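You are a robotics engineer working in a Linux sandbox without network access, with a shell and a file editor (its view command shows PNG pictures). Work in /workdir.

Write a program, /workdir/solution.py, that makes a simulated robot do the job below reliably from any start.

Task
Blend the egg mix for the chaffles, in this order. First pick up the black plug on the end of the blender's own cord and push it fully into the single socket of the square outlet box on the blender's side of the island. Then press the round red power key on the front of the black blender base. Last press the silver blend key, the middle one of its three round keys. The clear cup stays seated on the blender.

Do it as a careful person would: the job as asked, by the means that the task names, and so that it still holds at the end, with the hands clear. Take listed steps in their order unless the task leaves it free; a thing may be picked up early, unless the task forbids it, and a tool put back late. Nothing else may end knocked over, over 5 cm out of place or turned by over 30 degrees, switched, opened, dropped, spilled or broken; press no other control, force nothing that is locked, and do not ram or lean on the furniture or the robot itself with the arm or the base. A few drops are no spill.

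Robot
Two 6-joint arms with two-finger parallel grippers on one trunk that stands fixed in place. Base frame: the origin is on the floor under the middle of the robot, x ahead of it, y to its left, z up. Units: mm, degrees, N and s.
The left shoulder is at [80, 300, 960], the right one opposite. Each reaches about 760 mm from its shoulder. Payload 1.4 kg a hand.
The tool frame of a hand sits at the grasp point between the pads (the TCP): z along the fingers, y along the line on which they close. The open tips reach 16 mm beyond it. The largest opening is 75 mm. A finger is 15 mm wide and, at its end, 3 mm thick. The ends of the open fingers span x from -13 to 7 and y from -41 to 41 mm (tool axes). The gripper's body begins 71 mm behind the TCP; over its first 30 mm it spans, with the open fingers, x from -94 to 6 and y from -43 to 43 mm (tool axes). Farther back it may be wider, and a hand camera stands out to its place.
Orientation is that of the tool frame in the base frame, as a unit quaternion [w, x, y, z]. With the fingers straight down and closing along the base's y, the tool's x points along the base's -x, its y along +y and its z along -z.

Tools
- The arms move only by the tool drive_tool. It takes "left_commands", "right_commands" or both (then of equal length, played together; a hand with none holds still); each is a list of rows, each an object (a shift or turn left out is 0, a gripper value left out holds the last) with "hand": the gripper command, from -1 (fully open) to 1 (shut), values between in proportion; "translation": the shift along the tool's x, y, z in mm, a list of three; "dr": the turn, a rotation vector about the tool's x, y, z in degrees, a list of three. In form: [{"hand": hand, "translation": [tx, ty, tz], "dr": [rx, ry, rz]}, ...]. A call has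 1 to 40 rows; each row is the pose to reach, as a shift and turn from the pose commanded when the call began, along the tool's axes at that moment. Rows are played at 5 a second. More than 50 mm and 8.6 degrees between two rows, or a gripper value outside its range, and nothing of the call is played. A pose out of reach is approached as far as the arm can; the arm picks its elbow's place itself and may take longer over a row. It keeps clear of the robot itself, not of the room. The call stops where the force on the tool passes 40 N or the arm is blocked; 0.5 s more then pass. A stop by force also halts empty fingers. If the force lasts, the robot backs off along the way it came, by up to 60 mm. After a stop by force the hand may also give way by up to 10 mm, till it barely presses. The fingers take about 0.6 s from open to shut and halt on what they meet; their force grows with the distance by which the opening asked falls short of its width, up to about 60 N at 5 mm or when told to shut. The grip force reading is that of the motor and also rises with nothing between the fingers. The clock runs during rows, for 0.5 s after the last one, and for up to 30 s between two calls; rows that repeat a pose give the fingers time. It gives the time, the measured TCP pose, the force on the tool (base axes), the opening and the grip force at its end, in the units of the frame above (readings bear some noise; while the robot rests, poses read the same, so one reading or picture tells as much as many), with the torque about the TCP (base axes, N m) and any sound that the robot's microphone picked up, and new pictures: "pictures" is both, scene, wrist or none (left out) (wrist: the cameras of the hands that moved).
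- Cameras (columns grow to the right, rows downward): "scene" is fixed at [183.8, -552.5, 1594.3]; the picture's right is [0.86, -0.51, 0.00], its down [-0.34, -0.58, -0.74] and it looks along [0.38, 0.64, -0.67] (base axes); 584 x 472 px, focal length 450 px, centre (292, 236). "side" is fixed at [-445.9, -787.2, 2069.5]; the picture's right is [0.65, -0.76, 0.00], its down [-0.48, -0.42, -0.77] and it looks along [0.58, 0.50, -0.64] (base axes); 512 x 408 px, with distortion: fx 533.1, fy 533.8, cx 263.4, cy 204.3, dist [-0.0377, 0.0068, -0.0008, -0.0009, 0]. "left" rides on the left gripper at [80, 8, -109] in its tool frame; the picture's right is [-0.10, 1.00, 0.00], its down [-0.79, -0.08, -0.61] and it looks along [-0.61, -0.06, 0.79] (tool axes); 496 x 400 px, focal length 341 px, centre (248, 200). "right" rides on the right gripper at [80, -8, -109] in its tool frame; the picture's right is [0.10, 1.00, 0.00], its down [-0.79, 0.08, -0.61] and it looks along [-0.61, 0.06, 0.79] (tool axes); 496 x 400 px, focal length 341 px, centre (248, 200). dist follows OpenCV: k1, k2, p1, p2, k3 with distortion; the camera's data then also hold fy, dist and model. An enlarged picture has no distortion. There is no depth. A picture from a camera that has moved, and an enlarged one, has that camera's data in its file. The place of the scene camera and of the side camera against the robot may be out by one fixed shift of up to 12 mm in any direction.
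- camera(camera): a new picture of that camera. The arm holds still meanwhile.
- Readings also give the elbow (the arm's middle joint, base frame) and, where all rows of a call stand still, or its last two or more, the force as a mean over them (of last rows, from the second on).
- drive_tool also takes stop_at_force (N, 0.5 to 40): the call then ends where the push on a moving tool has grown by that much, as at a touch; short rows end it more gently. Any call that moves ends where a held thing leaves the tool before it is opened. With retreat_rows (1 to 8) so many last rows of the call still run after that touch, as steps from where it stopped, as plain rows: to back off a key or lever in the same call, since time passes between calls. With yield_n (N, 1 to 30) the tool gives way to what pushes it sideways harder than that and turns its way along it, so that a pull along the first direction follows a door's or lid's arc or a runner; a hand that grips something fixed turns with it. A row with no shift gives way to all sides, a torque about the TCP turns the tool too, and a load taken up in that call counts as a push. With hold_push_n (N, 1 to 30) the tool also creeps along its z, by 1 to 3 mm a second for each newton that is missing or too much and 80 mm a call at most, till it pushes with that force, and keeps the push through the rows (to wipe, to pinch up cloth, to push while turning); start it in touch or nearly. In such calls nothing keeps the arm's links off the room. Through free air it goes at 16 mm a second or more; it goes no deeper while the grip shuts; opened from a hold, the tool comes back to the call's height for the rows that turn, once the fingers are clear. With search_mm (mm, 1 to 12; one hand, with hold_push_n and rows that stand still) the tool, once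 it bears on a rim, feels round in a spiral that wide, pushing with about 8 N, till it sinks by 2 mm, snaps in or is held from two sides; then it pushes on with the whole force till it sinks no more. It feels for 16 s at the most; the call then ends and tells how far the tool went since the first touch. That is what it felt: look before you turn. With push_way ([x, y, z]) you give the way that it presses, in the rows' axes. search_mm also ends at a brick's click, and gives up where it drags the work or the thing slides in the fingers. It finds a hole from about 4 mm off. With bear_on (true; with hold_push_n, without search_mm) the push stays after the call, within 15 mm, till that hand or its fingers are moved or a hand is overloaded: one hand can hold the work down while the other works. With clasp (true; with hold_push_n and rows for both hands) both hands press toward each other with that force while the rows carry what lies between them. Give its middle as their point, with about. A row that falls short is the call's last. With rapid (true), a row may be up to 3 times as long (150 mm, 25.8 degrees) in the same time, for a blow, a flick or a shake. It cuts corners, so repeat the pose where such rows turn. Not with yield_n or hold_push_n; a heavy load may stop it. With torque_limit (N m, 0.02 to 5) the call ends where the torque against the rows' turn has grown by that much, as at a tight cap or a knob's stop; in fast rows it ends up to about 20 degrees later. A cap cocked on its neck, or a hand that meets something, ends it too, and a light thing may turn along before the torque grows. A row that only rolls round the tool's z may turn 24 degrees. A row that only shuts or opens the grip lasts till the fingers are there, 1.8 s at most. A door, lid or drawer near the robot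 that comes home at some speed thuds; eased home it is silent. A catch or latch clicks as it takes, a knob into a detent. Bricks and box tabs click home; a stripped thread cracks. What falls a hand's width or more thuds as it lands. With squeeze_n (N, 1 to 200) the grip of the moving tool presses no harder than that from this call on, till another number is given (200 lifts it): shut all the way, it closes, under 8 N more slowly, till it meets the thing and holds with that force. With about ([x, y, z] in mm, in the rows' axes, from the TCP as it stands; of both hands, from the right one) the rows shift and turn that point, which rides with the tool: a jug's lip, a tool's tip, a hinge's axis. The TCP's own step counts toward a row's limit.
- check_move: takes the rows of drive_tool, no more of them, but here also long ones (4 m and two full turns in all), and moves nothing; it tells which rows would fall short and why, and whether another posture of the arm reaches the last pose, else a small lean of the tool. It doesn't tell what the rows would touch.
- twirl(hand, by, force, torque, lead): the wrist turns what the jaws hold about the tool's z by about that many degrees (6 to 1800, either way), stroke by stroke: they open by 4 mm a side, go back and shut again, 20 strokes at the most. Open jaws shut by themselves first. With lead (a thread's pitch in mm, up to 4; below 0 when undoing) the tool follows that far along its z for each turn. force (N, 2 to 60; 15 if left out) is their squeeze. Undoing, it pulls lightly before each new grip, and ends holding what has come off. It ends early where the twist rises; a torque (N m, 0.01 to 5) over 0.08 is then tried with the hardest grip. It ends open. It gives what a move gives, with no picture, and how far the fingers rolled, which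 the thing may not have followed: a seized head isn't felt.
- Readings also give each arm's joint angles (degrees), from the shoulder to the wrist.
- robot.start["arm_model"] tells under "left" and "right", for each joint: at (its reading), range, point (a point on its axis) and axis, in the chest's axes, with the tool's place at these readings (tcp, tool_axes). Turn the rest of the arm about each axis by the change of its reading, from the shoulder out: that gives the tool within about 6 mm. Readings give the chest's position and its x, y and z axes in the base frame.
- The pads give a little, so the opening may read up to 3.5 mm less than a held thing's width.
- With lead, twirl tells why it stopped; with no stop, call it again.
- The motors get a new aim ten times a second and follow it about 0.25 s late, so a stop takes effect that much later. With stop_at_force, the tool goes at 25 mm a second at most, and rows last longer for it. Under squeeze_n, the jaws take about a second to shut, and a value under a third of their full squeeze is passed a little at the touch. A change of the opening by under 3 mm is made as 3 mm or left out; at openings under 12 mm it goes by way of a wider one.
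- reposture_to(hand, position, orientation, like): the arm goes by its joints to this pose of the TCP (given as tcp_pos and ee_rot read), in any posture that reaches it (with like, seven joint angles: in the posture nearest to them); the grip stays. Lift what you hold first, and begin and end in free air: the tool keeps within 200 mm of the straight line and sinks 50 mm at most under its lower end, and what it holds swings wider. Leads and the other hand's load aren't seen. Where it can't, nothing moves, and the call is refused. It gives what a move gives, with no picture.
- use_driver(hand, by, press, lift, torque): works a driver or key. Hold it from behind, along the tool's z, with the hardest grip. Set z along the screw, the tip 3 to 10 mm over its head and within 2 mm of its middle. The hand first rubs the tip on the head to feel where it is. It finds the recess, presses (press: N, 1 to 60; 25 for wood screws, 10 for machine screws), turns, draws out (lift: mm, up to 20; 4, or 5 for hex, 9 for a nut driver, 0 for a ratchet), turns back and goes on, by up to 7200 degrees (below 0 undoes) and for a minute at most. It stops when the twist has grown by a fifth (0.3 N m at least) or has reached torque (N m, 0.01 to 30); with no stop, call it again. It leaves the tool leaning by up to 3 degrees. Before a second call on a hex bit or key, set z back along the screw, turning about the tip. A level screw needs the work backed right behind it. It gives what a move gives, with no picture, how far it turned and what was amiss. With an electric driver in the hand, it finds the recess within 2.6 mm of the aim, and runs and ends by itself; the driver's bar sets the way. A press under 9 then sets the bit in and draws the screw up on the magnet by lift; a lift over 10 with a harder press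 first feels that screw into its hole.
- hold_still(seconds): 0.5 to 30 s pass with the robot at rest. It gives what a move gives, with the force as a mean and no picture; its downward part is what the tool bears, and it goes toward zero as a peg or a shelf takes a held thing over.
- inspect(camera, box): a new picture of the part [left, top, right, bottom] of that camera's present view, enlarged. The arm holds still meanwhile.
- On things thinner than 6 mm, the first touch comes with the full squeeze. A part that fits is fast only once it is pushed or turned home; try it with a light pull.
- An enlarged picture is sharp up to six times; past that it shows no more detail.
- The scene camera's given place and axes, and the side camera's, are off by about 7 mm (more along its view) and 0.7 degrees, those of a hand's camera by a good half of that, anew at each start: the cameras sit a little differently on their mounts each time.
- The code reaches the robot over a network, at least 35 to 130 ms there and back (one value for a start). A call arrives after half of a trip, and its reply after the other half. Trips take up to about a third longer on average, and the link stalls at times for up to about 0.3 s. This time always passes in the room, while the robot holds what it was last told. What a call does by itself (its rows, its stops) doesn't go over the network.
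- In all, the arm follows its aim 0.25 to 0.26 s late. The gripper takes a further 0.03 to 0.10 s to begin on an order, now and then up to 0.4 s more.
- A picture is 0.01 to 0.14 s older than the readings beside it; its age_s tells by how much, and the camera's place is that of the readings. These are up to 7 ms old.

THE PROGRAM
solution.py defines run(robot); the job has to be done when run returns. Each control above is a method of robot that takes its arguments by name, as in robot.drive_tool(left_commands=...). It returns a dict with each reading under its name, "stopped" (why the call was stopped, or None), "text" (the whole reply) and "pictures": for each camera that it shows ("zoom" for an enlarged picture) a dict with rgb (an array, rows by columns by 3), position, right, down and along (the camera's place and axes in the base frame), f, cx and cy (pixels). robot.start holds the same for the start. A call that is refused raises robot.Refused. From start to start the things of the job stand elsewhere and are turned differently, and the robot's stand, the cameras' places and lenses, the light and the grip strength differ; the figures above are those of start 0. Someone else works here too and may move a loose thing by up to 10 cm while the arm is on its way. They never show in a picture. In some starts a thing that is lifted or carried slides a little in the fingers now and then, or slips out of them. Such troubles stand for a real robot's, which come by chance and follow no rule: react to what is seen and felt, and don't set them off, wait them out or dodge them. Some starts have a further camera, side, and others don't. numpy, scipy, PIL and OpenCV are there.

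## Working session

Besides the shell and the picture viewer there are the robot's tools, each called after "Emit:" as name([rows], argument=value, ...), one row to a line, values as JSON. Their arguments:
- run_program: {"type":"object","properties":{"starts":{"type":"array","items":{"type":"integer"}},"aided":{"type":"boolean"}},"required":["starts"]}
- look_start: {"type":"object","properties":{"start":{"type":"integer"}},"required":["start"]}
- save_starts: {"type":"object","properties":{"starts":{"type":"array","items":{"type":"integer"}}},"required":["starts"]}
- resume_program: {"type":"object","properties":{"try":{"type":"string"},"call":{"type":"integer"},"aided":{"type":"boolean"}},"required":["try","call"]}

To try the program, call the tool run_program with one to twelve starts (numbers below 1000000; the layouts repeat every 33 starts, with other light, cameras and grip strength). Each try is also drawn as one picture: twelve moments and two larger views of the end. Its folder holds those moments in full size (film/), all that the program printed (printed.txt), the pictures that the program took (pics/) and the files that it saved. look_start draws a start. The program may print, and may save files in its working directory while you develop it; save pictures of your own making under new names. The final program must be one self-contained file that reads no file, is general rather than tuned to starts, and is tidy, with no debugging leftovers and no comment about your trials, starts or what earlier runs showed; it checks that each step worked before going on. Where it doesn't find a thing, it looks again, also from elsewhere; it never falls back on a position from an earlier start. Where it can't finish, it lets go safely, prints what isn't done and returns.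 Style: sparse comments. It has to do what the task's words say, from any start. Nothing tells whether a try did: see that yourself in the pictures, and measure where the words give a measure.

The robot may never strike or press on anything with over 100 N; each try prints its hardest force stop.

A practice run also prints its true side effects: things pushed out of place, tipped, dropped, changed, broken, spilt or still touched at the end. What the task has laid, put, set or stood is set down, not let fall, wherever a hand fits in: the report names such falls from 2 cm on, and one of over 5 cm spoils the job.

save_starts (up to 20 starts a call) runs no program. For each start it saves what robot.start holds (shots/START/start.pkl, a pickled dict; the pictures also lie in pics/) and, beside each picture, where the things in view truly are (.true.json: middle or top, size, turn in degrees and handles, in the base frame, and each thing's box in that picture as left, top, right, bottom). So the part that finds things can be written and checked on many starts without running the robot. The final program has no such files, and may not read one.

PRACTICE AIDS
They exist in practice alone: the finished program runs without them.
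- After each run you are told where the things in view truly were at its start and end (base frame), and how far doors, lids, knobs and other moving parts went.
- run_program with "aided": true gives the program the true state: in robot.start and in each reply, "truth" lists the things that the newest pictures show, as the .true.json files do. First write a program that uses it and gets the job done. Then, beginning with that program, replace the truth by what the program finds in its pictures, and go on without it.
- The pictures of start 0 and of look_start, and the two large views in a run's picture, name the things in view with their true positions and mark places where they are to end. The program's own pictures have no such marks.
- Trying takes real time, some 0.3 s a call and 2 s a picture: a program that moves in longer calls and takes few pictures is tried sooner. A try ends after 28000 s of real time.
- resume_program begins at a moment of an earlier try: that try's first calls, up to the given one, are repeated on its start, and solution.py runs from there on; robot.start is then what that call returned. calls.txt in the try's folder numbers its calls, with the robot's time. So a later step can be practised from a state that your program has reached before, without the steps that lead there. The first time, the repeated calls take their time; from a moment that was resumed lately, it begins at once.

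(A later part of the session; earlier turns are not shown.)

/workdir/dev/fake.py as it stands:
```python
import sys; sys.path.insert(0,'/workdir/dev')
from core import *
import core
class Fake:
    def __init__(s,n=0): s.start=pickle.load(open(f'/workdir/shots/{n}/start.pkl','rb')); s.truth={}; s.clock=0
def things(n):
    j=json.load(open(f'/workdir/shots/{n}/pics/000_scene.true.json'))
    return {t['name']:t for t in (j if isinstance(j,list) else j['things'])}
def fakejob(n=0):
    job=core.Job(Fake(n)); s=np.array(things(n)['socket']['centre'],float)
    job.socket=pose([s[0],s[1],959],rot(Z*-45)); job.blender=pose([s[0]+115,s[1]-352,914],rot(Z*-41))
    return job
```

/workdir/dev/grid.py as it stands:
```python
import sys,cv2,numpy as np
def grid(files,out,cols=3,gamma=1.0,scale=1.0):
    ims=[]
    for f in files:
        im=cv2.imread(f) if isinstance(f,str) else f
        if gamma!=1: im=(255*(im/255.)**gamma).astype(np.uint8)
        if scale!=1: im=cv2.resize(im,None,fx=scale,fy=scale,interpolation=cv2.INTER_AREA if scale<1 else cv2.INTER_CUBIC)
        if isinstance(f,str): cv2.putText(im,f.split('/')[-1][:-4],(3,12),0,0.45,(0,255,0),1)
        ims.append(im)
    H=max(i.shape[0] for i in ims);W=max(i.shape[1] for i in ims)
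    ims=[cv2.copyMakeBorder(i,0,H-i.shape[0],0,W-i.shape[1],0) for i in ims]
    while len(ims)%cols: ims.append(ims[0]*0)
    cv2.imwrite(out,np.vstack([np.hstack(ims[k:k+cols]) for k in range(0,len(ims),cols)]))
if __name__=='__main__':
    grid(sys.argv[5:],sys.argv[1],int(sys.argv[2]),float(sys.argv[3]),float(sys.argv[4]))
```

```bash
cd /workdir; cat src/e_find.py src/ee_plan.py
```

```text
# ----------------------------------------------------------------- finding

def find_socket(arm):
    """Look for the socket from where the hand stands; its level top also corrects the hand's pose."""
    for guess in white_squares(arm.look()):
        view = arm.zoom(guess[:3, 3], 150)
        turns = [nudged(guess, turn=Z * (quarter + t)) for quarter in range(0, 360, 90) for t in (-5, 0, 5)]
        poses = [P for T in turns for P in around(view, T, (-25, -12, 0, 12, 25))]
        score, seen = locate(view, SOCKET, poses, 16, tries=8)
        seen = max((fit([view], SOCKET, seen @ pose(R=rot(Z * t)), (3, 2), blur=(0.7, 0.4, 0.2))[0] for t in range(0, 360, 90)),
                   key=lambda T: quality(view, SOCKET, T))
        dbg('socket', score, quality(view, SOCKET, seen), seen[:3, 3], turn_of(seen))  #DBG
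        if quality(view, SOCKET, seen) > 0.55:
            return set_level(arm, seen, np.eye(3), PLATE_HEIGHT, 0.5)


def find_panel(arm):
    """Look for the three keys from where the hand stands."""
    for place in red_discs(arm.look()):
        facing = heading(place - (arm.pose @ arm.mount)[:3, 3]) - 90
        view = arm.zoom(place + level(facing) * 30 + Z * 15, 150)
        place = min(red_discs(view), key=lambda p: norm(p - place), default=place)
        turns = [pose(place, rot(Z * (facing + t)) @ PANEL_SLOPE) @ pose(X * 36) for t in range(-60, 61, 10)]
        poses = [P for T in turns for P in around(view, T, range(-30, 31, 10))]
        score, seen = locate(view, PANEL, poses, 12, (15, 5), tries=8)
        dbg('panel', score, seen[:3, 3], turn_of(seen @ pose(R=PANEL_SLOPE.T)))  #DBG
        if score > 0.75:
            return set_level(arm, seen, PANEL_SLOPE, KEY_HEIGHT, 1.5)


def set_level(arm, seen, slope, height, doubt):
    """Correct the hand's pose by a thing that stands on the worktop, and give that thing's pose."""
    def ideal(T):
        return pose([*T[:2, 3], WORKTOP + height], rot(Z * heading(T[:3, 0])) @ slope)

    return ideal(arm.correct(seen, ideal(seen), [1e3, 1e3, 3, doubt, doubt, 1e3]) @ seen)


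def side_on(view, T):
    """1 where the plug is seen from its side, 0 where from an end."""
    return norm(np.cross(T[..., :3, 2], unit(T[..., :3, 3] - view.eye)), axis=-1)


def plug_guesses(view, middle, blender):
    """The likeliest resting poses of the plug near a place on the worktop."""
    ranked = []
    pitch = 36 * view.f / norm(middle - view.eye)
    for pixel in itertools.product(*(np.arange(pitch / 2, n, pitch) for n in view.size)):
        place = view.on_level(pixel, WORKTOP + 25)
        if norm(place - middle) < 260 and BLENDER.distance(apply(inv(blender), [place]))[0] > -15:
            poses = nudged(resting_poses(), place - Z * 25)
            scores, poses = scan(view, PLUG, poses[side_on(view, poses) > 0.6], 19, 1.5)
            ranked += [(scores[i], poses[i]) for i in np.argsort(-scores)[:3]]
    fits = [fit([view], PLUG, T, (15, 8))[0] for _, T in sorted(ranked, key=lambda r: -r[0])[:16]]
    return [(likeness(view, T), T) for T in fits if side_on(view, T) > 0.5]


def likeness(view, T):
    """How well the plug at T explains a picture: sharp edges round a smooth, grey inside."""
    inner = apply(T, PLUG.sketch(T[:3, :3].T @ unit(apply(T, PLUG.middle) - view.eye))[2])
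    inner = inner[view.shows(inner)]
    if len(inner) < 4:
        return 0.0
    u, v = view.project(inner).round().astype(int).T
    return quality(view, PLUG, T) - 0.5 * max(0, 0.6 - view.plain[v, u].mean())


def follow(view, shape, T, span=10, trust=(8, 4), enough=0.75):
    """Fit a shape that is expected near T; gives (quality, pose)."""
    near = fit([view], shape, T, trust)[0]
    found = [(quality(view, shape, near) if gap(T, near)[1] < 3 * trust[1] else 0.0, near)]
    if found[0][0] < enough:
        found.append(locate(view, shape, around(view, T, (-span, 0, span), (trust[1], 2 * trust[1])), span, trust))
    return max(found, key=lambda f: f[0])


def cord_evidence(view, points, ways):
    """How much a picture looks like the cord at these points, running these ways."""
    maps = view.evidence(1, PLUG.contrast)
    sideways = np.cross(ways, unit(points - view.eye))
    pixels = view.project(points)
    across = view.project(points + unit(sideways)) - pixels
    kind = np.round(np.arctan2(across[:, 1], across[:, 0]) * 8 / np.pi).astype(int) % 8
    shifts = np.add.outer([-3, 3, 0], [0, -1.3, 1.3])[..., None, None]
    u, v = np.moveaxis(np.clip((pixels + across * shifts).round().astype(int), 0, view.size - 1), -1, 0)
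    a, b = maps[kind, v[:2], u[:2]] / 100
    strength = (a + b + 2 * np.minimum(a, b)) / 4 + 0.003 * maps[8, v[2], u[2]] - [[0], [0.04], [0.04]]
    sure = view.shows(points) * np.minimum(1, 1.5 * norm(sideways, axis=1))
    return 0.25 + (strength.max(0) - 0.25) * sure


def trace_cord(views, plugs, count=26, step=6):
    """Follow the cord from the plug, which each view sees at its own pose.

    Gives points in the plug's frame, and the evidence for each.
    """
    bends = np.array([(x, y, 0) for x in range(-24, 25, 6) for y in range(-24, 25, 6) if np.hypot(x, y) < 26])
    change = norm(bends - bends[:, None], axis=2)
    cost = 0.05 * (norm(bends, axis=1) / 24) ** 2 + 0.02 * (change / 6) ** 2
    options, turns = np.argsort(change, 1)[:, :13], rot(bends)
    paths, axes, scores, last = np.array([[[0, 0, 48, 1.0]]]), np.eye(3)[None], np.zeros(1), np.array([len(bends) // 2])
    for _ in range(count):
        parent, bend = np.repeat(np.arange(len(paths)), 13), options[last].ravel()
        axes = axes[parent] @ turns[bend]
        ways = axes[:, :, 2]
        ends = paths[parent, -1, :3] + step * ways
        seen = np.mean([[cord_evidence(view, apply(T, ends - ways * back), ways @ T[:3, :3].T) for back in (1, 4)]
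                        for view, T in zip(views, plugs)], 1)
        gain = (seen.mean(0) + seen.min(0)) / 2
        scores = scores[parent] + gain - cost[last[parent], bend]
        order = np.argsort(-scores)
        best = order[np.sort(np.unique(np.c_[ends / 2.5, ways * 5][order].round(), axis=0, return_index=True)[1])[:500]]
        paths = np.concatenate([paths[parent[best]], np.c_[ends, gain][best, None]], 1)
        axes, scores, last = axes[best], scores[best], bend[best]
    return paths[0, 1:, :3], paths[0, 1:, 3]


def match_plug(views, guess):
    """Fit the plug near a guess in the views of two hands, whose poses agree only roughly.

    Gives how well it matches, and its pose as each view sees it.
    """
    own = [locate(view, PLUG, around(view, guess, (-20, 0, 20), (6,)), 28, (10, 5))[1] for view in views]
    own = fit(views, PLUG, guess, (30, 15), [(7, 2.5)] * len(views), own, blur=(1.2, 0.7, 0.4))[1]
    return np.mean([likeness(view, T) for view, T in zip(views, own)]), own


def read_display(view, panel):
    """Which parts of the blender's display are lit."""
    x, y = np.meshgrid(np.arange(-20.5, 20.5, 0.33), np.arange(25.3, 41.3, 0.33))
    pixels = view.project(apply(panel, np.stack([x, y, np.full_like(x, -4)], -1))).astype(np.float32)
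    shade = cv2.remap(view.rgb, pixels, None, cv2.INTER_LINEAR).mean(2)
    dark, bright = np.percentile(shade, (15, 90))
    return (shade > dark + max(50, 0.6 * (bright - dark))).astype(np.uint8)


def display_differs(a, b):
    near = np.ones((5, 5), np.uint8)
    return (a > cv2.dilate(b, near)).mean() + (b > cv2.dilate(a, near)).mean() > 0.012


# ---------------------------------------------------------------- planning

BEST_SLANT, SLANTS = 58, (44, 72)     # between fingers and pins, for a hold from which the plug can be seated
PIN_SPAN = 24


def slant(held):
    return np.degrees(np.arctan2(-held[..., 0, 2], -held[..., 2, 2]))


def room_between(a, A, b, B):
    """The clearance of shape a at pose A from shape b at pose B."""
    return min(b.distance(apply(inv(B) @ A, a.skin)).min(), a.distance(apply(inv(A) @ B, b.skin)).min())


def girth(grasp):
    """How wide the plug's body is between the fingers of a hand at this pose in its frame."""
    return 32 if abs(grasp[0, 1]) > 0.7 else 20


def pin_grasps():
    """Poses of a hand, in the plug's frame, with a finger on the outside of each pin."""
    grasps = []
    for half, pitch in itertools.product((0, 180), (0, -25, 25, -50, 50, 75)):
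        R = rot(Z * half) @ rot(X * pitch) @ rot(Z * 90)
        fingers = finger_shape(PIN_SPAN).skin @ R.T - R @ PAD
        grasps.append(placed(R, PAD, -Z * (3 + fingers[abs(fingers[:, 1]) < 12, 2].max())))
    return grasps


class Planner:
    """Chooses poses for both hands among the things on the worktop."""

    def __init__(self, left, right):
        self.left, self.right = left, right
        self.socket = self.blender = None
        self.cord = np.zeros((0, 3))      # points of the cord in the frame of the resting plug

    def clearance(self, T, width=75):
        """The room between a hand at T and the worktop, the blender and the outlet box."""
        points = apply(T, hand_shape(width).skin)
        things = [(shape, place) for shape, place in ((BLENDER, self.blender), (SOCKET, self.socket)) if place is not None]
        return min([points[:, 2].min() - WORKTOP] + [s.distance(apply(inv(P), points)).min() for s, P in things])

    @property
    def seat(self):
        """The plug in the socket with its cord bent toward the blender; the other way round it gets under the plug."""
        return self.socket if apply(inv(self.socket), self.blender[:3, 3])[0] > 0 else self.socket @ HALF_TURN

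    def seatable(self, held):
        """Whether the left hand can seat the plug when it holds it so."""
        fits = (SLANTS[0] < slant(held)) & (slant(held) < SLANTS[1]) & (abs(held[..., 1, 2]) < 0.3)
        return fits & (self.left.solve(nudged(self.seat, Z * 25) @ inv(held))[1] > 3)

    def grasp(self, plug, near=None):
        """The left hand's pose, in the frame of a resting plug, to grip it."""
        azimuth, tilt, roll = combinations(range(-90, 61, 4), range(34, 67, 4), (0, -15, 15, -30, 30))
        R = pointing(azimuth, tilt, roll)
        faces = np.vstack([plug[:3, :2].T, -plug[:3, :2].T])
        faces = faces[np.argmax(R[:, :, 1] @ faces.T, 1)]
        skew = np.degrees(np.arccos(np.minimum((faces * R[:, :, 1]).sum(1), 1)))
        change = 0 * skew if near is None else norm(turn_of(R @ near[:3, :3].T), axis=1)
        good = (skew < 36) & (change < 25)
        if not good.any():
            raise Missed('the plug has turned away')
        R, faces, skew, roll, change = (part[good] for part in (R, faces, skew, roll, change))
        waist = apply(plug, WAIST)
        hands = placed(R, PAD, waist + Z * max(0, WORKTOP + 13 - waist[2]))
        squared = rot(unit(np.cross(faces, R[:, :, 1])) * skew[:, None]) @ plug[:3, :3]
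        held = inv(hands) @ placed(squared, WAIST, waist)
        spare = np.minimum(self.left.solve(hands)[1], self.left.solve(backed(hands, 60, 15))[1])
        worth = np.minimum(spare, 20) * 0.5 - 0.4 * skew - 2 * np.maximum(0, skew - 17) - 0.15 * abs(roll) - 0.5 * change
        worth += np.where(self.seatable(held), 30 - 0.4 * abs(slant(held) - BEST_SLANT), -0.03 * abs(slant(held) - 30))
        best, chosen = -np.inf, None
        for i in np.argsort(-worth):
            if spare[i] > 2 and worth[i] > best:
                grasp = inv(plug) @ hands[i]
                room, free = self.clearance(hands[i], 56), self.room_from_cord(grasp)
                total = worth[i] - max(0, 8 - room) - 1.5 * np.clip(12 - free, 0, 16)
                if room > 1.5 and total > best:
                    best, chosen = total, grasp
                    info = (heading(R[i, :, 2]), roll[i], skew[i], slant(held[i]), girth(chosen), spare[i], room, free, best)  #DBG
        if chosen is None:
            raise Missed('the plug cannot be gripped where it lies')
        dbg('  grasp az roll skew slant girth spare room free worth', np.array(info))  #DBG
        return chosen

    def room_from_cord(self, grasp):
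        """How near the open hand comes to the cord on its way in."""
        points = np.vstack([apply(inv(backed(grasp, back)), self.cord) for back in range(0, 61, 15)])
        return hand_shape(girth(grasp) + 18).distance(points).min(initial=np.inf)

    def meeting_poses(self):
        """Poses of the right hand for a hand-over beside the blender, and what each is worth."""
        azimuth, tilt, roll = combinations(range(10, 101, 15), (55, 70, 85, 100), range(-100, 101, 20))
        places = apply(self.blender, [(-165, -70, 125), (-175, 0, 125), (-210, -60, 135), (-250, -90, 135)])
        rights = placed(pointing(azimuth, tilt, roll), PAD, places[:, None]).reshape(-1, 4, 4)
        worth = np.minimum(self.right.solve(rights)[1], self.right.solve(backed(rights, 70))[1])
        worth = np.minimum(worth, 25) - np.repeat([0, 0, 4, 12], len(roll))
        rights, worth = rights[worth > 0], worth[worth > 0]
        worth = np.minimum(worth, [self.clearance(T, 48) - 10 for T in rights])
        return rights[worth > 0], worth[worth > 0]

    def meeting(self, rights, worth, pins, grasp):
        """The best pose of the plug for both hands to hold it at once, as (worth, pose)."""
        width = girth(grasp) + 22
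        room = room_between(hand_shape(48), pins, hand_shape(width), grasp)
        plugs = rights @ inv(pins)
        lefts = plugs @ grasp
        easy = (lefts[:, 0, 2] > 0) & (lefts[:, 2, 2] < 0.4)
        if room > 1 and easy.any():
            plugs, lefts = plugs[easy], lefts[easy]
            spare = np.minimum(self.left.solve(lefts)[1], self.left.solve(backed(lefts, 70))[1])
            apart = np.degrees(np.arccos(np.clip(pins[:3, 2] @ grasp[:3, 2], -1, 1)))
            total = np.minimum(worth[easy], spare) + min(room, 8) + 0.2 * min(0, apart - 110)
            # The cord should leave away from the right hand, and bend down or toward the blender.
            bend = plugs[:, :3, 0] @ unit(self.blender[:3, 0] - Z)
            total += 10 * plugs[:, :3, 2] @ unit(Y + Z) + 20 * np.minimum(0, bend - 0.45)
            for i in np.argsort(-total):
                if spare[i] > 3 and self.clearance(lefts[i], width) > 15:
                    return total[i], plugs[i]
        return -np.inf, None

    def taking(self, rights, worth, pins):
        """How the left hand can take the plug from the right one: (worth, the plug's pose, the grasp)."""
        plans = []
        for azimuth, bonus in ((0, 10), (90, 0)):
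            grasp = placed(pointing(azimuth, BEST_SLANT), PAD, WAIST)
            total, plug = self.meeting(rights, worth, pins, grasp)
            if plug is not None and self.seatable(inv(grasp)):
                plans.append((total + bonus, plug, grasp))
        return max(plans, key=lambda p: p[0], default=None)

    def giving(self, held):
        """Ways for the left hand to give the plug to the right one, best first: (the plug's pose, the grasp)."""
        rights, worth = self.meeting_poses()
        plans = []
        for pins in pin_grasps():
            total, plug = self.meeting(rights, worth, pins, inv(held))
            back = self.taking(rights, worth, pins) if plug is not None else None
            if back is not None:
                plans.append((total + back[0] - 0.08 * gap(plug, back[1])[1] + 0.3 * pins[2, 3], plug, pins))
        return [plan[1:] for plan in sorted(plans, key=lambda p: -p[0])]

    def laying(self, arm):
        """The pose in which a hand lays the plug on the worktop beside the blender."""
        R = pointing(*combinations(range(-75, 91, 15), range(30, 71, 10), range(-90, 91, 30)))
        turns = R @ arm.held[:3, :3]
        heights = turns[:, 2] @ PLUG.middle - (turns[:, 2] @ PLUG.corners.T).min(1)
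        hands = placed(R, apply(arm.held, PLUG.middle), apply(self.blender, [-160, -10, 1]) + np.outer(heights, Z))
        spare = np.minimum(arm.solve(hands)[1], arm.solve(backed(hands, 60, 15))[1])
        for i in np.argsort(heights + 0.1 * norm(offset(arm.pose, hands)[:, 3:], axis=1)):
            for up in (0, 5, 10):
                if spare[i] > 2 and self.clearance(nudged(hands[i], Z * up), 56) > 2:
                    return nudged(hands[i], Z * up)
        return arm.pose
```

```bash
cd /workdir; cat src/f_job.py
```

```text
# ----------------------------------------------------------------- the job

HIGH = WORKTOP + 165


class Job(Planner):
    def __init__(self, robot):
        super().__init__(Arm(robot, 'left'), Arm(robot, 'right'))
        self.robot = robot  #DBG
        self.panel = None
        self.last_seen = None
        self.handed = 0

    # Getting about

    def travel(self, arm, goal, **options):
        """Go to a pose by a way above the things on the worktop."""
        ways = [goal]
        if norm((goal - arm.pose)[:2, 3]) > 40:
            ways[:0] = [nudged(T, Z * (HIGH - T[2, 3])) for T in (arm.pose, goal) if T[2, 3] < HIGH - 20]
        arm.move(*ways, step=45, turn=8, **options)

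    def go_look(self, arm, at, azimuth, dip, distance):
        for T in arm.lookouts(at, azimuth, dip, distance):
            if T[2, 3] > HIGH - 40 and self.clearance(T) > 45:
                self.travel(arm, T, grip=OPEN)
                return True
        return False

    def park(self, arm):
        side = np.sign(arm.points[0, 1])
        self.travel(arm, pose([380, side * 290, HIGH + 20], pointing(0, 35)))

    # Finding

    def survey(self):
        for arm in (self.left, self.right):
            x, y, _ = arm.pose[:3, 3]
            arm.move(pose([min(x - 20, 350), y, HIGH], pointing(0, 25)), step=45, grip=OPEN)
            arm.calibrated = arm.calibrated or arm.calibrate(arm.look())
        for y, azimuth in ((310, 0), (420, 15), (200, -15), (310, -25)):
            if self.socket is None and self.go_look(self.left, np.array([600, y, WORKTOP + PLATE_HEIGHT]), azimuth, 38, 340):
                self.socket = find_socket(self.left)
        if self.socket is None:
            raise Failed('the socket was not found')
        self.find_blender()
        tr('survey', self)  #DBG

    def find_blender(self):
        lookouts = [([650, y, WORKTOP + KEY_HEIGHT], azimuth) for y, azimuth in ((-110, 32), (-30, 45), (-200, 15), (-110, 50))]
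        if self.panel is not None:
            lookouts.insert(0, (self.panel[:3, 3], heading(-self.panel[:3, 2]) - 10))
        for at, azimuth in lookouts:
            panel = find_panel(self.right) if self.go_look(self.right, np.array(at), azimuth, 18, 330) else None
            if panel is not None:
                self.panel = panel
                self.blender = pose([*panel[:2, 3], WORKTOP], rot(Z * heading(panel[:3, 0]))) @ pose(Y * BASE_BEHIND_KEYS)
                return
        raise Failed('the keys of the blender were not found')

    def search(self, at, ways):
        """Look for the plug near a place with both hands' cameras; gives (score, its pose for the left hand, its cord)."""
        ahead = heading(self.blender[:3, 0])
        arms = [arm for arm, (turn, dip) in zip((self.left, self.right), ways) if self.go_look(arm, at, ahead + turn, dip, 340)]
        guesses = [guess for arm in arms for guess in plug_guesses(arm.zoom(at, 235), at, self.blender)]
        best = 0.0, None, None
        for score, guess in distinct(guesses, 35, 3):
            if score > 0.5 and best[0] < 1.2:
                views = [arm.zoom(apply(guess, PLUG.middle) + Z * 22, 175) for arm in arms]
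                match, plugs = match_plug(views, guess)
                cord, evidence = trace_cord(views, plugs)
                total = match + evidence[:12].mean() - 0.15 * (len(views) < 2)
                for v, T in zip(views, plugs): tr(f'guess {score:.2f} {likeness(v, T):.2f} {total:.2f} x{cord[4, 0]:.0f}', self, T, v, pts=apply(T, cord))  #DBG
                if total > best[0]:
                    turn = HALF_TURN if cord[4, 0] < 0 else np.eye(4)
                    sure = np.argmax(np.cumsum(evidence - 0.27)) + 1
                    best = total, plugs[0] @ turn, apply(turn, cord[:sure])
        return best

    def find_plug(self):
        """Search the worktop beside the blender from one pair of lookouts after another."""
        beside, behind, before = apply(self.blender, [(-165, -10, 25), (-190, 140, 25), (-150, -120, 25)])
        usual, other, steep = ((15, 38), (92, 32)), ((-20, 30), (70, 42)), ((50, 38), (100, 40))
        searches = [(beside, usual), (beside, other), (behind, usual), (before, other), (beside, steep)]
        if self.last_seen is not None:
            searches.insert(0, (np.r_[self.last_seen[:2], beside[2]], usual))
        best = 0.0, None, None
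        for at, ways in searches:
            best = max(best, self.search(at, ways), key=lambda b: b[0])
            if best[0] > 1.08:
                break
        self.park(self.right)
        if best[0] < 0.95:
            raise Failed('the plug was not found')
        self.cord = best[2]
        return best[1]

    def see_plug(self, arm, plug, span, trust=(8, 5)):
        """Fit the plug near where it is expected; None if it isn't there."""
        view = arm.zoom(apply(plug, PLUG.middle), 100 + span)
        other = self.right if arm is self.left else self.left
        if other.held is not None:
            fingers = [apply(inv(other.held), piece) for piece in finger_shape(other.width).pieces[::2]]
            plug = follow(view, Shape(PLUG.pieces + fingers, step=1.0), plug, span, trust)[1]
            view.hiders.append((finger_shape(other.width, 1.5), plug @ inv(other.held)))
            span = 4
        score, seen = follow(view, PLUG, plug, span, trust)
        tr(f'see {arm.side} {score:.2f} {likeness(view, seen):.2f} off {offset(plug, seen)}', self, seen, view)  #DBG
        if score < 0.52:
            return None
        self.last_seen = seen[:3, 3]
        return seen

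    # Holding the plug

    def close_in(self, arm, plug, grasp, width, resting=False):
        """Bring the open fingers round the plug, looking again at each stage, and grip it."""
        for span, back, leeway in ((24, 38, 1), (10, 14, 1), (6, 0, 1), (5, 0, 1), (5, 0, 1.3), (5, 0, 1.8)):
            plug = self.see_plug(arm, plug, span)
            if plug is None:
                raise Missed('the plug went out of sight')
            if resting and back:
                lift = pose(Z * np.clip(WORKTOP - apply(plug, PLUG.corners)[:, 2].min(), -15, 15))
                plug, arm.bias = lift @ plug, inv(arm.reading) @ lift @ arm.pose
                grasp = self.grasp(plug, arm.pose)
                width = girth(grasp)
            miss = apply(inv(arm.pose) @ plug @ grasp, PAD) - PAD
            dbg('   miss', miss)  #DBG
            if resting and not self.seatable(inv(grasp)):
                leeway += 0.8
            if (abs(miss) < leeway * np.array([2.5, 3.5, 2.5])).all():
                break
            arm.settle(backed(plug @ grasp, back), 1.5 + back / 5, step=15, grip=opening(width + 18))
        else:
            raise Missed('the plug gives way before the fingers')
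        arm.grip(SHUT)
        tr(f'shut {arm.width}', self)  #DBG
        if not -6 < arm.width - width < 2.5:
            raise Missed('the fingers did not close squarely on the plug')
        held = inv(grasp)
        across = held[:3, np.argmax(abs(held[1, :2]))]
        square = rot(np.degrees(np.cross(across, Y * np.sign(across[1]))))
        arm.held = placed(square @ held[:3, :3], WAIST, apply(held, WAIST))

    def check_grip(self, arm):
        if arm.width < 12:
            arm.held = None
            raise Missed('the plug slipped out of the fingers')

    def check_hold(self, arm):
        """See how the plug sits in the fingers now."""
        self.check_grip(arm)
        for span, trust in ((7, (5, 8)), (20, (10, 15))):
            plug = self.see_plug(arm, arm.pose @ arm.held, span, trust)
            if plug is not None:
                arm.held = inv(arm.pose) @ plug
                dbg('   held', apply(arm.held, WAIST) - PAD, slant(arm.held), arm.held[1, :3])  #DBG
                break

    def let_go(self, arm, back=75):
        arm.grip(opening(np.clip(arm.width + 24, 44, 75)))
        arm.held = None
        arm.move(backed(arm.pose, back), step=15)

    def put_down(self, arm):
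        goal = self.laying(arm)
        self.travel(arm, nudged(goal, Z * 40))
        arm.settle(goal, 3, step=10)
        self.let_go(arm)
        self.park(arm)

    def pick(self):
        left = self.left
        plug = self.find_plug()
        grasp = self.grasp(plug)
        self.travel(left, backed(plug @ grasp, 75, 20))
        self.close_in(left, plug, grasp, girth(grasp), resting=True)
        left.settle(nudged(left.pose, Z * 65), 8, step=15)
        self.check_hold(left)

    def give(self):
        """Have the right hand take the plug by its pins, so that the left one can take a better hold."""
        left, right = self.left, self.right
        plans = self.giving(left.held)
        if not plans:
            raise Missed('the plug cannot be handed over')
        plug, pins = plans[self.handed % len(plans)]
        self.handed += 1
        dbg('  give L', desc(plug @ inv(left.held)), 'R', desc(plug @ pins), 'cord', plug[:3, 2], 'hook', plug[:3, 0], plug[:3, 3], len(plans))  #DBG
        goal = plug @ inv(left.held)
        left.move(nudged(left.pose, Z * (HIGH - 20 - left.pose[2, 3])), goal, step=25)
        left.settle(goal, 5)
        self.check_hold(left)
        plug = left.pose @ left.held
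        self.travel(right, backed(plug @ pins, 140))
        right.move(backed(plug @ pins, 70))
        self.close_in(right, plug, pins, PIN_SPAN)
        self.let_go(left, 120)
        self.check_hold(right)

    def take(self):
        """Take the plug back from the right hand in a hold from which it can be seated."""
        left, right = self.left, self.right
        plan = self.taking(*self.meeting_poses(), inv(right.held))
        if plan is None:
            raise Missed('the plug cannot be taken back')
        _, plug, grasp = plan
        dbg('  take L', desc(plug @ grasp), 'R', desc(plug @ inv(right.held)), 'cord', plug[:3, 2], 'hook', plug[:3, 0], plug[:3, 3], girth(grasp))  #DBG
        right.settle(plug @ inv(right.held), 5, step=25)
        self.check_hold(right)
        plug = right.pose @ right.held
        left.move(backed(plug @ grasp, 120), backed(plug @ grasp, 70))
        self.close_in(left, plug, grasp, girth(grasp))
        self.let_go(right, 120)
        self.park(right)
        self.check_hold(left)

    # Plugging in

    def view_socket(self, arm, plug, span):
        """A picture of the plug at the socket. The hand's pose is corrected by the socket; None if that isn't seen."""
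        view = arm.zoom((self.socket[:3, 3] + plug[:3, 3]) / 2, 75 + 2 * span + plug[2, 3] - self.socket[2, 3])
        if arm is self.right:
            view.hiders += self.left.hiders(2.5)
        view.hiders.append((PLUG, plug))
        score, seen = follow(view, SOCKET, self.socket, span, (6, 2), 0.65)
        view.hiders.pop()
        tr(f'sock {arm.side} {score:.2f} {offset(self.socket, seen)}', self, None, view, [(SOCKET, seen)]) if span > 6 or score < 0.5 else 0  #DBG
        if score < (0.28 if gap(seen, self.socket)[0] < 7 else 0.45):
            return None
        view.shift(self.socket @ inv(seen))
        arm.bias = inv(arm.reading) @ self.socket @ inv(seen) @ arm.pose
        return view

    def see_over_socket(self, arms, span=6):
        """Find the held plug against the socket; gives whether both were seen."""
        left = self.left
        self.check_grip(left)
        views = [self.view_socket(arm, left.pose @ left.held, span) for arm in arms]
        if views[0] is None:
            return False
        views = [view for view in views if view is not None]
        score, plug = follow(views[0], PLUG, left.pose @ left.held, 5, (3, 4), 0.6)
        if len(views) > 1:
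            views[1].hiders = self.right.hiders() + left.hiders(2.5)
            side_score, side = follow(views[1], PLUG, plug, 6, (3, 3), 0.65)
            if side_score > 0.45:
                plug = fit(views, PLUG, plug, (4, 4), [(0.2, 0.3)] * 2, [plug, side], (0.7, 0.4, 0.2))[0]
        for v in views: tr(f'both {quality(v, PLUG, plug):.2f}', self, plug, v, [(PLUG, plug), (SOCKET, self.socket)])  #DBG
        if score > 0.4:
            left.held, self.last_seen = inv(left.pose) @ plug, plug[:3, 3]
        return score > 0.4

    def creep(self, aim):
        """Come to a command with every joint turning one way, so that friction acts alike each time."""
        arm = self.left
        joints = arm.solve(aim)[0] + np.outer((1, 1, 0.75, 0.5, 0.25, 0.1, 0, 0), [2, -2.5, -2.5, 3, 3, 3])
        arm.play(list(arm.forward(joints)[0]))

    def carry(self):
        """Carry the plug along the blender's side and then over the socket; gives the hands whose cameras see it."""
        left = self.left
        over = nudged(self.seat, Z * 48) @ inv(left.held)
        if gap(left.pose, over)[0] > 60:
            ways = [nudged(over, self.blender[:3, 0] * along + self.blender[:3, 1] * -0.3 * along + Z * 40) for along in (130, 90, 50, 0)]
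            left.move(nudged(left.pose, Z * max(0, ways[0][2, 3] - left.pose[2, 3])),
                      next((T for T in ways if left.solve(T)[1] > 3), ways[-1]), nudged(over, Z * 15), step=30)
        left.settle(over, 6)
        side = heading(over[:3, 2]) + 105
        if side < 90 and self.go_look(self.right, self.seat[:3, 3] + Z * 20, side, 22, 370):
            return [left, self.right]
        return [left]

    def line_up(self, arms, seat):
        """Bring the pins just over the slots."""
        left = self.left
        if not (self.see_over_socket(arms, 16) or self.see_over_socket(arms, 32)):
            raise Missed('the plug cannot be seen over the socket')
        for height, gain in ((32, 1), (23, 1), (23, 1), (23, 0.8), (23, 0.7), (23, 0.6), (23, 0.6), (23, 0.6)):
            plug, goal = left.pose @ left.held, nudged(seat, Z * height)
            miss = apply(plug, PIN_TIPS) - apply(goal, PIN_TIPS)
            if height < 30 and norm(miss[:2]) < 1.1 and abs(miss[2]) < 3.5 and gap(plug, goal)[1] < 2:
                return
            change = offset(plug, goal) * gain
            self.creep(nudged(plug, change[:3], change[3:]) @ inv(plug) @ left.aim @ left.bias)
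            self.see_over_socket(arms)

    def push(self, start, depths, forces):
        """Push the plug down from a command, by these depths and with these forces."""
        left = self.left
        tips = apply(start @ left.held, PIN_TIPS)
        left.play([left.pushing(nudged(start, -Z * d), -Z * f, tips - Z * d) for d, f in np.broadcast(depths, forces)])

    def enter(self, arms):
        """Slip the pins into the slots under a light push; gives the command for the plug's full depth."""
        left = self.left
        sight = level(heading(left.pose[:3, 2]))
        for along in (0, 0, 2, -2, 4, -4):
            self.line_up(arms, nudged(self.seat, sight * along))
            start, height = left.aim @ left.bias, (left.pose @ left.held - self.seat)[2, 3]
            self.push(start, [1, 3, 5, 6.5, 8, 9, 10, 11.5, 13, 14, 15, 14, 14], [0, 0, 0, 0, 0, 1, 2, 3, 5, 6, 7, 2, 2])
            tr('entered', self, left.pose @ left.held)  #DBG
            if (left.pose @ left.held - self.seat)[2, 3] < 14:
                return nudged(start, -Z * (height - 2))
            left.play(between(left.aim @ left.bias, nudged(start, Z * 8), 10, 3))
        raise Missed('the pins did not find the slots')

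    def standing_out(self, arms):
        """How far the plug, with its pins in the slots, stands out of the socket; nan if it isn't seen well."""
        views = [view for view in (self.view_socket(arm, nudged(self.seat, Z * 3), 12) for arm in arms) if view is not None]
        for view in views:
            view.hiders.append((SOCKET, self.socket))
        fits = [fit(views, PLUG, nudged(self.seat, Z * up), (0.4, 0.4, 3, 1, 1, 1), blur=(1, 0.6, 0.3))[0] for up in (0, 3, 6, 10)]
        scores = [sum(quality(view, PLUG, T) for view in views) / max(1, len(views)) for T in fits]
        for v in views: tr(f'both out {max(scores):.2f}', self, fits[np.argmax(scores)], v, [(PLUG, fits[np.argmax(scores)]), (SOCKET, self.socket)])  #DBG
        return (fits[np.argmax(scores)] - self.seat)[2, 3] if max(scores) > 0.55 else np.nan

    def insert(self):
        left = self.left
        arms = self.carry()
        home = self.enter(arms)
        left.heard = ''
        for force in (28, 31, 34, 36):
            self.push(home, 0, np.r_[np.linspace(4, force, 12), force, np.linspace(force, 1, 10), 1])
            # Let go between pushes, so that a plug held askew can right itself in the slots.
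            left.grip(opening(left.width + 12))
            out = self.standing_out(arms)
            dbg('pushed', force, left.heard, out)  #DBG
            if out < 0.7 or ('snap' in left.heard and not out > 2.5):
                return self.let_go(left)
            out = 5 if np.isnan(out) else out
            left.settle(nudged(self.seat, Z * out) @ inv(left.held), 1.5)
            left.grip(SHUT)
            self.check_grip(left)
            home = nudged(left.aim @ left.bias, -Z * (out - 2))
        left.settle(nudged(left.pose, Z * 45), 8, step=8)
        # Most likely the cord is in the way, so it bends the other way than was thought.
        left.held = left.held @ HALF_TURN
        raise Missed('the plug did not go home')

    def plug_in(self):
        left, right = self.left, self.right
        for attempt in range(1, 8):
            try:
                if left.held is None and right.held is None:
                    self.pick()
                if right.held is None and not self.seatable(left.held):
                    self.give()
                if right.held is not None:
                    self.take()
                if self.seatable(left.held):
                    self.insert()
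                    return self.park(left)
            except Missed as why:
                dbg('MISSED', why)  #DBG
                last = why
                self.clear_hands(afresh=attempt % 3 == 0)
        raise Failed(f'the plug is not in the socket: {last}')

    def clear_hands(self, afresh=True):
        """Draw the empty hands back; to start afresh, lay the plug down too."""
        for arm in (self.right, self.left):
            if arm.held is None and arm.pose[2, 3] < HIGH:
                self.let_go(arm, 70)
        if self.right.held is None:
            self.park(self.right)
        for arm in (self.right, self.left):
            if afresh and arm.held is not None:
                self.put_down(arm)

    # The keys

    def see_panel(self, size=120):
        """Correct the right hand's pose by the keys, and read the display."""
        arm = self.right
        for span in (12, 30):
            view = arm.zoom(apply(self.panel, Y * 12), size + span)
            score, seen = follow(view, PANEL, self.panel, span, (8, 3))
            tr(f'panel {score:.2f} {offset(self.panel, seen)} {apply(inv(seen) @ arm.pose, FINGERTIP)}', self, None, view if score < 0.7 else None, [(PANEL, seen)])  #DBG
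            if score > 0.6:
                arm.bias = inv(arm.reading) @ self.panel @ inv(seen) @ arm.pose
                return read_display(view, seen)
        raise Failed('the keys went out of sight')

    def touching(self, across):
        """The right hand's pose with its tips on the key that lies so far right of the middle one."""
        turn, tilt = combinations((0, -10, 10, -20, -30), (66, 60, 72, 54))
        hands = placed(pointing(heading(-self.panel[:3, 2]) + turn, tilt), FINGERTIP, apply(self.panel, X * across))
        spare = np.minimum(*(self.right.solve(backed(hands, back))[1] for back in (-20, 60)))
        return hands[np.argmax(np.minimum(spare, 10) - 0.2 * abs(turn) - 0.2 * abs(tilt - 66))]

    def press(self, across, name):
        """Tap a key, gently at first, and check by the display that it took."""
        arm = self.right
        touch, rest = self.touching(across), backed(self.touching(-36), 75)
        if gap(arm.pose, rest)[0] > 25:
            arm.move(rest, grip=SHUT)
        before = self.see_panel()
        for force in (6, 8, 11, 15):
            arm.move(backed(touch, 30))
            for _ in range(4):
                self.see_panel()
                if norm(apply(inv(backed(touch, 10)) @ arm.pose, FINGERTIP) - FINGERTIP) < 2.5:
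                    break
                arm.settle(backed(touch, 10))
            start, way = arm.aim @ arm.bias, touch[:3, 2]
            bottom = backed(start, (arm.pose - touch)[:3, 3] @ way - 2)
            push = [arm.pushing(bottom, way * force * part, apply(touch, FINGERTIP)) for part in (0.33, 0.67, 1, 1)]
            arm.heard = ''  #DBG
            # A slow release lets the key bounce and switch again.
            arm.play(between(start, bottom, 4, 5) + push + [backed(start, 15), backed(start, 50)])
            tr(f'press {force} {arm.heard}', self)  #DBG
            arm.move(rest)
            after = self.see_panel()
            dbg('display', before.mean(), after.mean(), display_differs(before, after))  #DBG
            if display_differs(before, after):
                return
        raise Failed(f'the blender did not answer its {name} key')


def run(robot):
    job = Job(robot)
    try:
        job.survey()
        job.plug_in()
        job.find_blender()
        job.press(-36, 'power')
        job.press(0, 'blend')
        job.park(job.right)
    except (Failed, robot.Refused) as why:
        print('Not done:', why)
        dbg('FAILED', why)  #DBG
        job.clear_hands()
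```

```bash
cd /workdir; cat dev/devsol.py dev/build.py dev/sm.sh dev/ed.py dev/sh.py; ls dev runs | head -150; cat dev/dbg*.py 2>/dev/null | head -120
```

```text
import sys; sys.path.insert(0,'/workdir/dev')
import core
run=core.main
import glob,re,sys
parts=[]
for f in sorted(glob.glob('/workdir/src/*.py')):
    t=''.join(l for l in open(f) if not l.rstrip().endswith('#DBG'))
    t=re.sub(r'(?m)^(\s+)reply = (arm\.play\(.*)$',lambda m:m.group(1)+m.group(2),t) if 'reply.get' not in t and 'reply[' not in t else t
    parts.append(t.strip('\n'))
s='\n\n\n'.join(parts)+'\n'
open(sys.argv[1] if len(sys.argv)>1 else '/workdir/solution.py','w').write(s)
print(len(s.splitlines()),'lines')
#!/bin/bash
# sm.sh run start [from] [count]
grep -E "miss|MISSED|FAILED|give|take|shut|held|grasp|STOP|SHORT|pushed|entered|press" /workdir/runs/$1_start$2/dbg.txt | cut -c1-150 | sed 's/az roll skew slant girth spare room free worth//; s/   */ /g' | awk '{ if ($1=="miss") printf "%s", $2$3" "$4" "$5; else print "\n"$0 }' | grep -v '^$' | tail -n +${3:-1} | head -${4:-40}
def sub(f,a,b):
    f='/workdir/'+f if '/' in f else [g for g in __import__('glob').glob('/workdir/src/*.py') if g.split('/')[-1].startswith(f+'_')][0]
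    t=open(f).read(); assert t.count(a)==1,(f,t.count(a),a); open(f,'w').write(t.replace(a,b))
# sh.py run:start:i,j,k-l ...   montage of kept views
import sys; sys.path.insert(0,'/workdir/dev')
from core import *
from grid import grid
ims=[]; k=.62; cols=6
for a in sys.argv[1:]:
    if a.startswith('k='): k=float(a[2:]); cols=int(1860/(496*k)); continue
    r,n,idx=a.split(':'); K=[x for x in pickle.load(open(f'/workdir/runs/{r}_start{n}/kept.pkl','rb')) if 'plug' in x]
    for part in idx.split(','):
        lo,_,hi=part.partition('-')
        for i in range(int(lo),int(hi or lo)+1):
            if i>=len(K): break
            x=K[i]; v=fat(x['view']); v.hiders=[]
            items=[(PLUG,x['plug'])] if not x['items'] else list(zip([PLUG,SOCKET] if len(x['items'])==2 else [SOCKET if x['tag'].startswith('sock') else PANEL],x['items']))
            im=draw(v,items,k=k)[::-1,::-1].copy(); cv2.putText(im,f"{n}#{i} {x['tag'][:18]}",(2,12),0,.42,(0,255,255),1); ims.append(im)
grid(ims,'/workdir/view/a.png',cols)
dev:
__pycache__
build.py
cord0.py
cord1.py
core.py
data.py
devsol.py
ds.py
e1.py
e2.py
e3.py
ed.py
exp.py
fake.py
findplug.py
fingfit.py
grid.py
keyrect.py
kin.py
lib.py
mont.py
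pf.pkl
plugfit.py
prep.py
prep2.py
rec.py
sf.pkl
sh.py
sm.sh
sockfit.py
solution_v1.py
src_v1
stiff.py
summ.py
survey.pkl
t1.py
t10.py
t11.py
t12.py
t2.py
t3.py
t4.py
t5.py
t6.py
t7.py
t8.py
t9.py
tune.py

runs:
003_start1
003_start18
004_start1
005_start1
006_start1
007_start1
008_start0
008_start13
008_start15
008_start17
008_start18
008_start2
008_start26
008_start27
008_start28
008_start3
008_start5
008_start9
009_start1
010_start1
011_start1
012_start1
013_start0
013_start13
013_start15
013_start27
014_start1
014_start13
014_start2
015_start0
016_start13
016_start18
016_start2
017_start18
018_start18
019_start10
019_start11
019_start12
019_start14
019_start4
019_start6
019_start7
019_start8
020_start33
020_start35
020_start36
020_start37
020_start46
020_start47
020_start48
020_start50
020_start51
020_start53
020_start61
020_start63
021_start10
022_start0
022_start13
022_start15
022_start18
022_start2
022_start4
022_start6
022_start7
```

```bash
cd /workdir; cat dev/core.py; cat dev/t12.py dev/ds.py; ls runs/022_start18 runs/022_start18/film | head -40
```

```text
import glob as _g, time as _t
_t0=_t.time()
def dbg(*a):
    import numpy as np
    print(*[round(float(x),2) if isinstance(x,(float,np.floating)) else x for x in a],file=DBGF,flush=True)
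import sys; DBGF=sys.stdout
for _f in sorted(_g.glob('/workdir/src/*.py')): exec(compile(open(_f).read(),_f,'exec'))
np.set_printoptions(precision=1,suppress=True,linewidth=200)
import json,pickle
def pic(f):
    p=json.load(open(f[:-3]+'json')); p={k:np.array(v) for k,v in p.items()}; p['rgb']=cv2.imread(f)[:,:,::-1].copy(); return p
def draw(v,items,k=1,gamma=.7,crop=None):
    im=(255*(v.rgb[:,:,::-1]/255.)**gamma).astype(np.uint8)
    if k!=1: im=cv2.resize(im,None,fx=k,fy=k,interpolation=cv2.INTER_CUBIC if k>1 else cv2.INTER_AREA)
    im=np.ascontiguousarray(im)
    for (sh,T),c in zip(items,[(0,255,0),(0,0,255),(255,255,0),(255,0,255),(0,255,255)]*9):
        P=apply(T,sh.outline(apply(inv(T),v.eye))[0]); s=v.shows(P) if not any(sh is h[0] for h in v.hiders) else np.ones(len(P),bool)
        for u in (v.project(P[s])+.5)*k-.5: cv2.circle(im,(int(round(u[0])),int(round(u[1]))),0 if k<2 else 1,c,-1)
    if crop:
        sh,T=items[0]; u=(v.project(apply(T,sh.middle))+.5)*k
        im=cv2.getRectSubPix(im,crop,(float(round(u[0]))+.5,float(round(u[1]))+.5))
    return im
def slim(v): return dict(rgb=v.rgb,f=v.f,cx=v.centre[0]+.5,cy=v.centre[1]+.5,frame=v.frame,hand=v.hiders[0][1] if v.hiders else None)
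def fat(p,w=75): return View(p,p['frame'],[(finger_shape(w,1),p['hand']),(PALM,p['hand'])] if p['hand'] is not None else [])
KEPT=[]; SHOTS=[]
def keep(tag,view,**k): KEPT.append(dict(tag=tag,view=slim(view),width=75,truth=dict(ROBOT.truth),**k))
def tr(tag,job,plug=None,view=None,items=None,pts=None):
    T=job.robot.truth; t=T.get('blender plug'); s=''
    if tag=='survey' and t:
        s=f"S {job.socket[:2,3]-T['socket']['centre'][:2]} {heading(job.socket[:3,0]):.1f} K {job.panel[:2,3]-T['blend key']['handles'][0][:2]} {heading(job.panel[:3,0]):.1f}"
    elif tag.startswith(('press','after')) and t: s=str([T[k]['now'] for k in('power key','blend key','pulse key') if k in T])
    elif tag.startswith(('panel','sock')): pass
    else:
        if plug is not None:
            c=apply(plug,Z*14.5); s=f"at {c} yaw {heading(plug[:3,0]):.0f} tilt {np.degrees(np.arccos(plug[2,2])):.0f}"
            if tag.startswith(('both','entered')): s=f"rel {apply(inv(job.socket),plug[:3,3])} yaw {heading(plug[:3,0])-heading(job.socket[:3,0]):.1f} lean {np.degrees(job.socket[:3,:3].T@plug[:3,2])[:2]}"
        if t:
            c=np.array(t['centre'])
            if tag.startswith(('both','entered')): c=rot(Z*45)@(c-T['socket']['centre']-Z*25.5)
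            s+=f" | true {c} {t['yaw']} {t['tilt']}"
    dbg(f'{job.robot.clock:.0f}s',f'#{len(SHOTS)}' if view is not None else '',tag,s)
    if view is not None:
        im=draw(view,items or [(PLUG,plug)],k=.62)
        for u in ([] if pts is None else view.project(pts)*.62): cv2.circle(im,tuple(u.round().astype(int)),1,(0,255,255),-1)
        im=im[::-1,::-1].copy(); cv2.putText(im,f'{len(SHOTS)} {tag[:24]}',(2,12),0,.42,(0,255,255),1); SHOTS.append(im)
        KEPT.append(dict(tag=tag,view=slim(view),plug=plug,items=[T_ for _,T_ in items or []],truth=dict(T),width=(job.left.width,job.right.width)))
def main(robot,body=None):
    global DBGF,ROBOT
    from rec import Rec
    from grid import grid
    DBGF=open('dbg.txt','w'); ROBOT=Rec(robot)
    try: (body or run)(ROBOT)
    finally:
        if SHOTS: grid(SHOTS[:48],'shots.png',6)
        pickle.dump(KEPT,open('kept.pkl','wb'))
        dbg('cpu',_t.process_time(),'real',_t.time()-_t0,'heard',ROBOT.heard)
def desc(T):
    az=heading(T[:3,2]); tilt=np.degrees(np.arccos(-T[2,2])); return np.array([az,tilt,turn_of(pointing(az,tilt).T@T[:3,:3])[2]]).round()
def resumed(robot,n):
    """a Job for a resumed try of start n"""
    now=robot.start; robot.start=pickle.load(open(f'/workdir/shots/{n}/start.pkl','rb'))
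    job=Job(robot)
    for a in (job.left,job.right): a.read(now); a.aim=a.reading
    return job
from ds import *
for n,e in DS.items():
    job=fakejob(0); job.socket,job.blender=e['socket'],e['blender']
    T,own,_=pickle.load(open('/tmp/own.pkl','rb'))[n]; vs=[fat(d['wide']) for d in e['views'][:2]]
    cord,ev=trace_cord(vs,own); turn=HALF_TURN if cord[4,0]<0 else np.eye(4); sure=np.argmax(np.cumsum(ev-.27))+1
    plug=own[0]@turn; job.cord=apply(turn,cord[:sure]); plug[2,3]+=WORKTOP-apply(plug,PLUG.corners)[:,2].min()
    print('==',n,n%33,'hook',heading(plug[:3,0]).round(),'tilt',np.degrees(np.arccos(plug[2,2])).round(),sure); t0=time.time()
    g=job.grasp(plug); held=inv(g); across=held[:3,np.argmax(abs(held[1,:2]))]; sq=rot(np.degrees(np.cross(across,Y*np.sign(across[1])))); held=placed(sq@held[:3,:3],WAIST,apply(held,WAIST))
    if not job.seatable(held):
        P=job.giving(held)
        for pl,pins in P[:1]:
            print('  give L',desc(pl@inv(held)),'R',desc(pl@pins),'cord',pl[:3,2],'hook',pl[:3,0],apply(inv(job.blender),pl[:3,3]),len(P))
            _,pl,gr=job.taking(*job.meeting_poses(),pins)
            print('  take L',desc(pl@gr),'R',desc(pl@pins),'cord',pl[:3,2],'hook',pl[:3,0],apply(inv(job.blender),pl[:3,3]),girth(gr))
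            job.right.held=inv(pins); print('  lay R',desc(job.laying(job.right)),job.laying(job.right)[:3,3])
        if not P: print('  NO PLAN')
    job.left.held=held; print('  lay L',desc(job.laying(job.left)),job.laying(job.left)[:3,3],'%.1fs'%(time.time()-t0))
import sys; sys.path.insert(0,'/workdir/dev')
from fake import *
from grid import grid
import glob,time
DS={int(f.split('start')[1].split('/')[0]):pickle.load(open(f,'rb')) for f in sorted(glob.glob('/workdir/runs/020_*/out.pkl'))}
def up(v,items=(),pts=None,k=.55,label=''):
    im=draw(v,list(items))
    if pts is not None:
        for u in v.project(pts): cv2.circle(im,tuple(u.round().astype(int)),2,(0,255,255),-1)
    im=cv2.resize(im[::-1,::-1],None,fx=k,fy=k,interpolation=cv2.INTER_AREA)
    cv2.putText(im,label,(2,14),0,.5,(0,255,255),1); return im
runs/022_start18:
calls.txt
dbg.txt
film
film.png
kept.pkl
pics
printed.txt
shots.png
solution.py

runs/022_start18/film:
00_0s.png
01_23s.png
02_38s.png
03_65s.png
04_87s.png
05_115s.png
06_141s.png
07_178s.png
08_221s.png
09_277s.png
10_327s.png
11_388s.png
```

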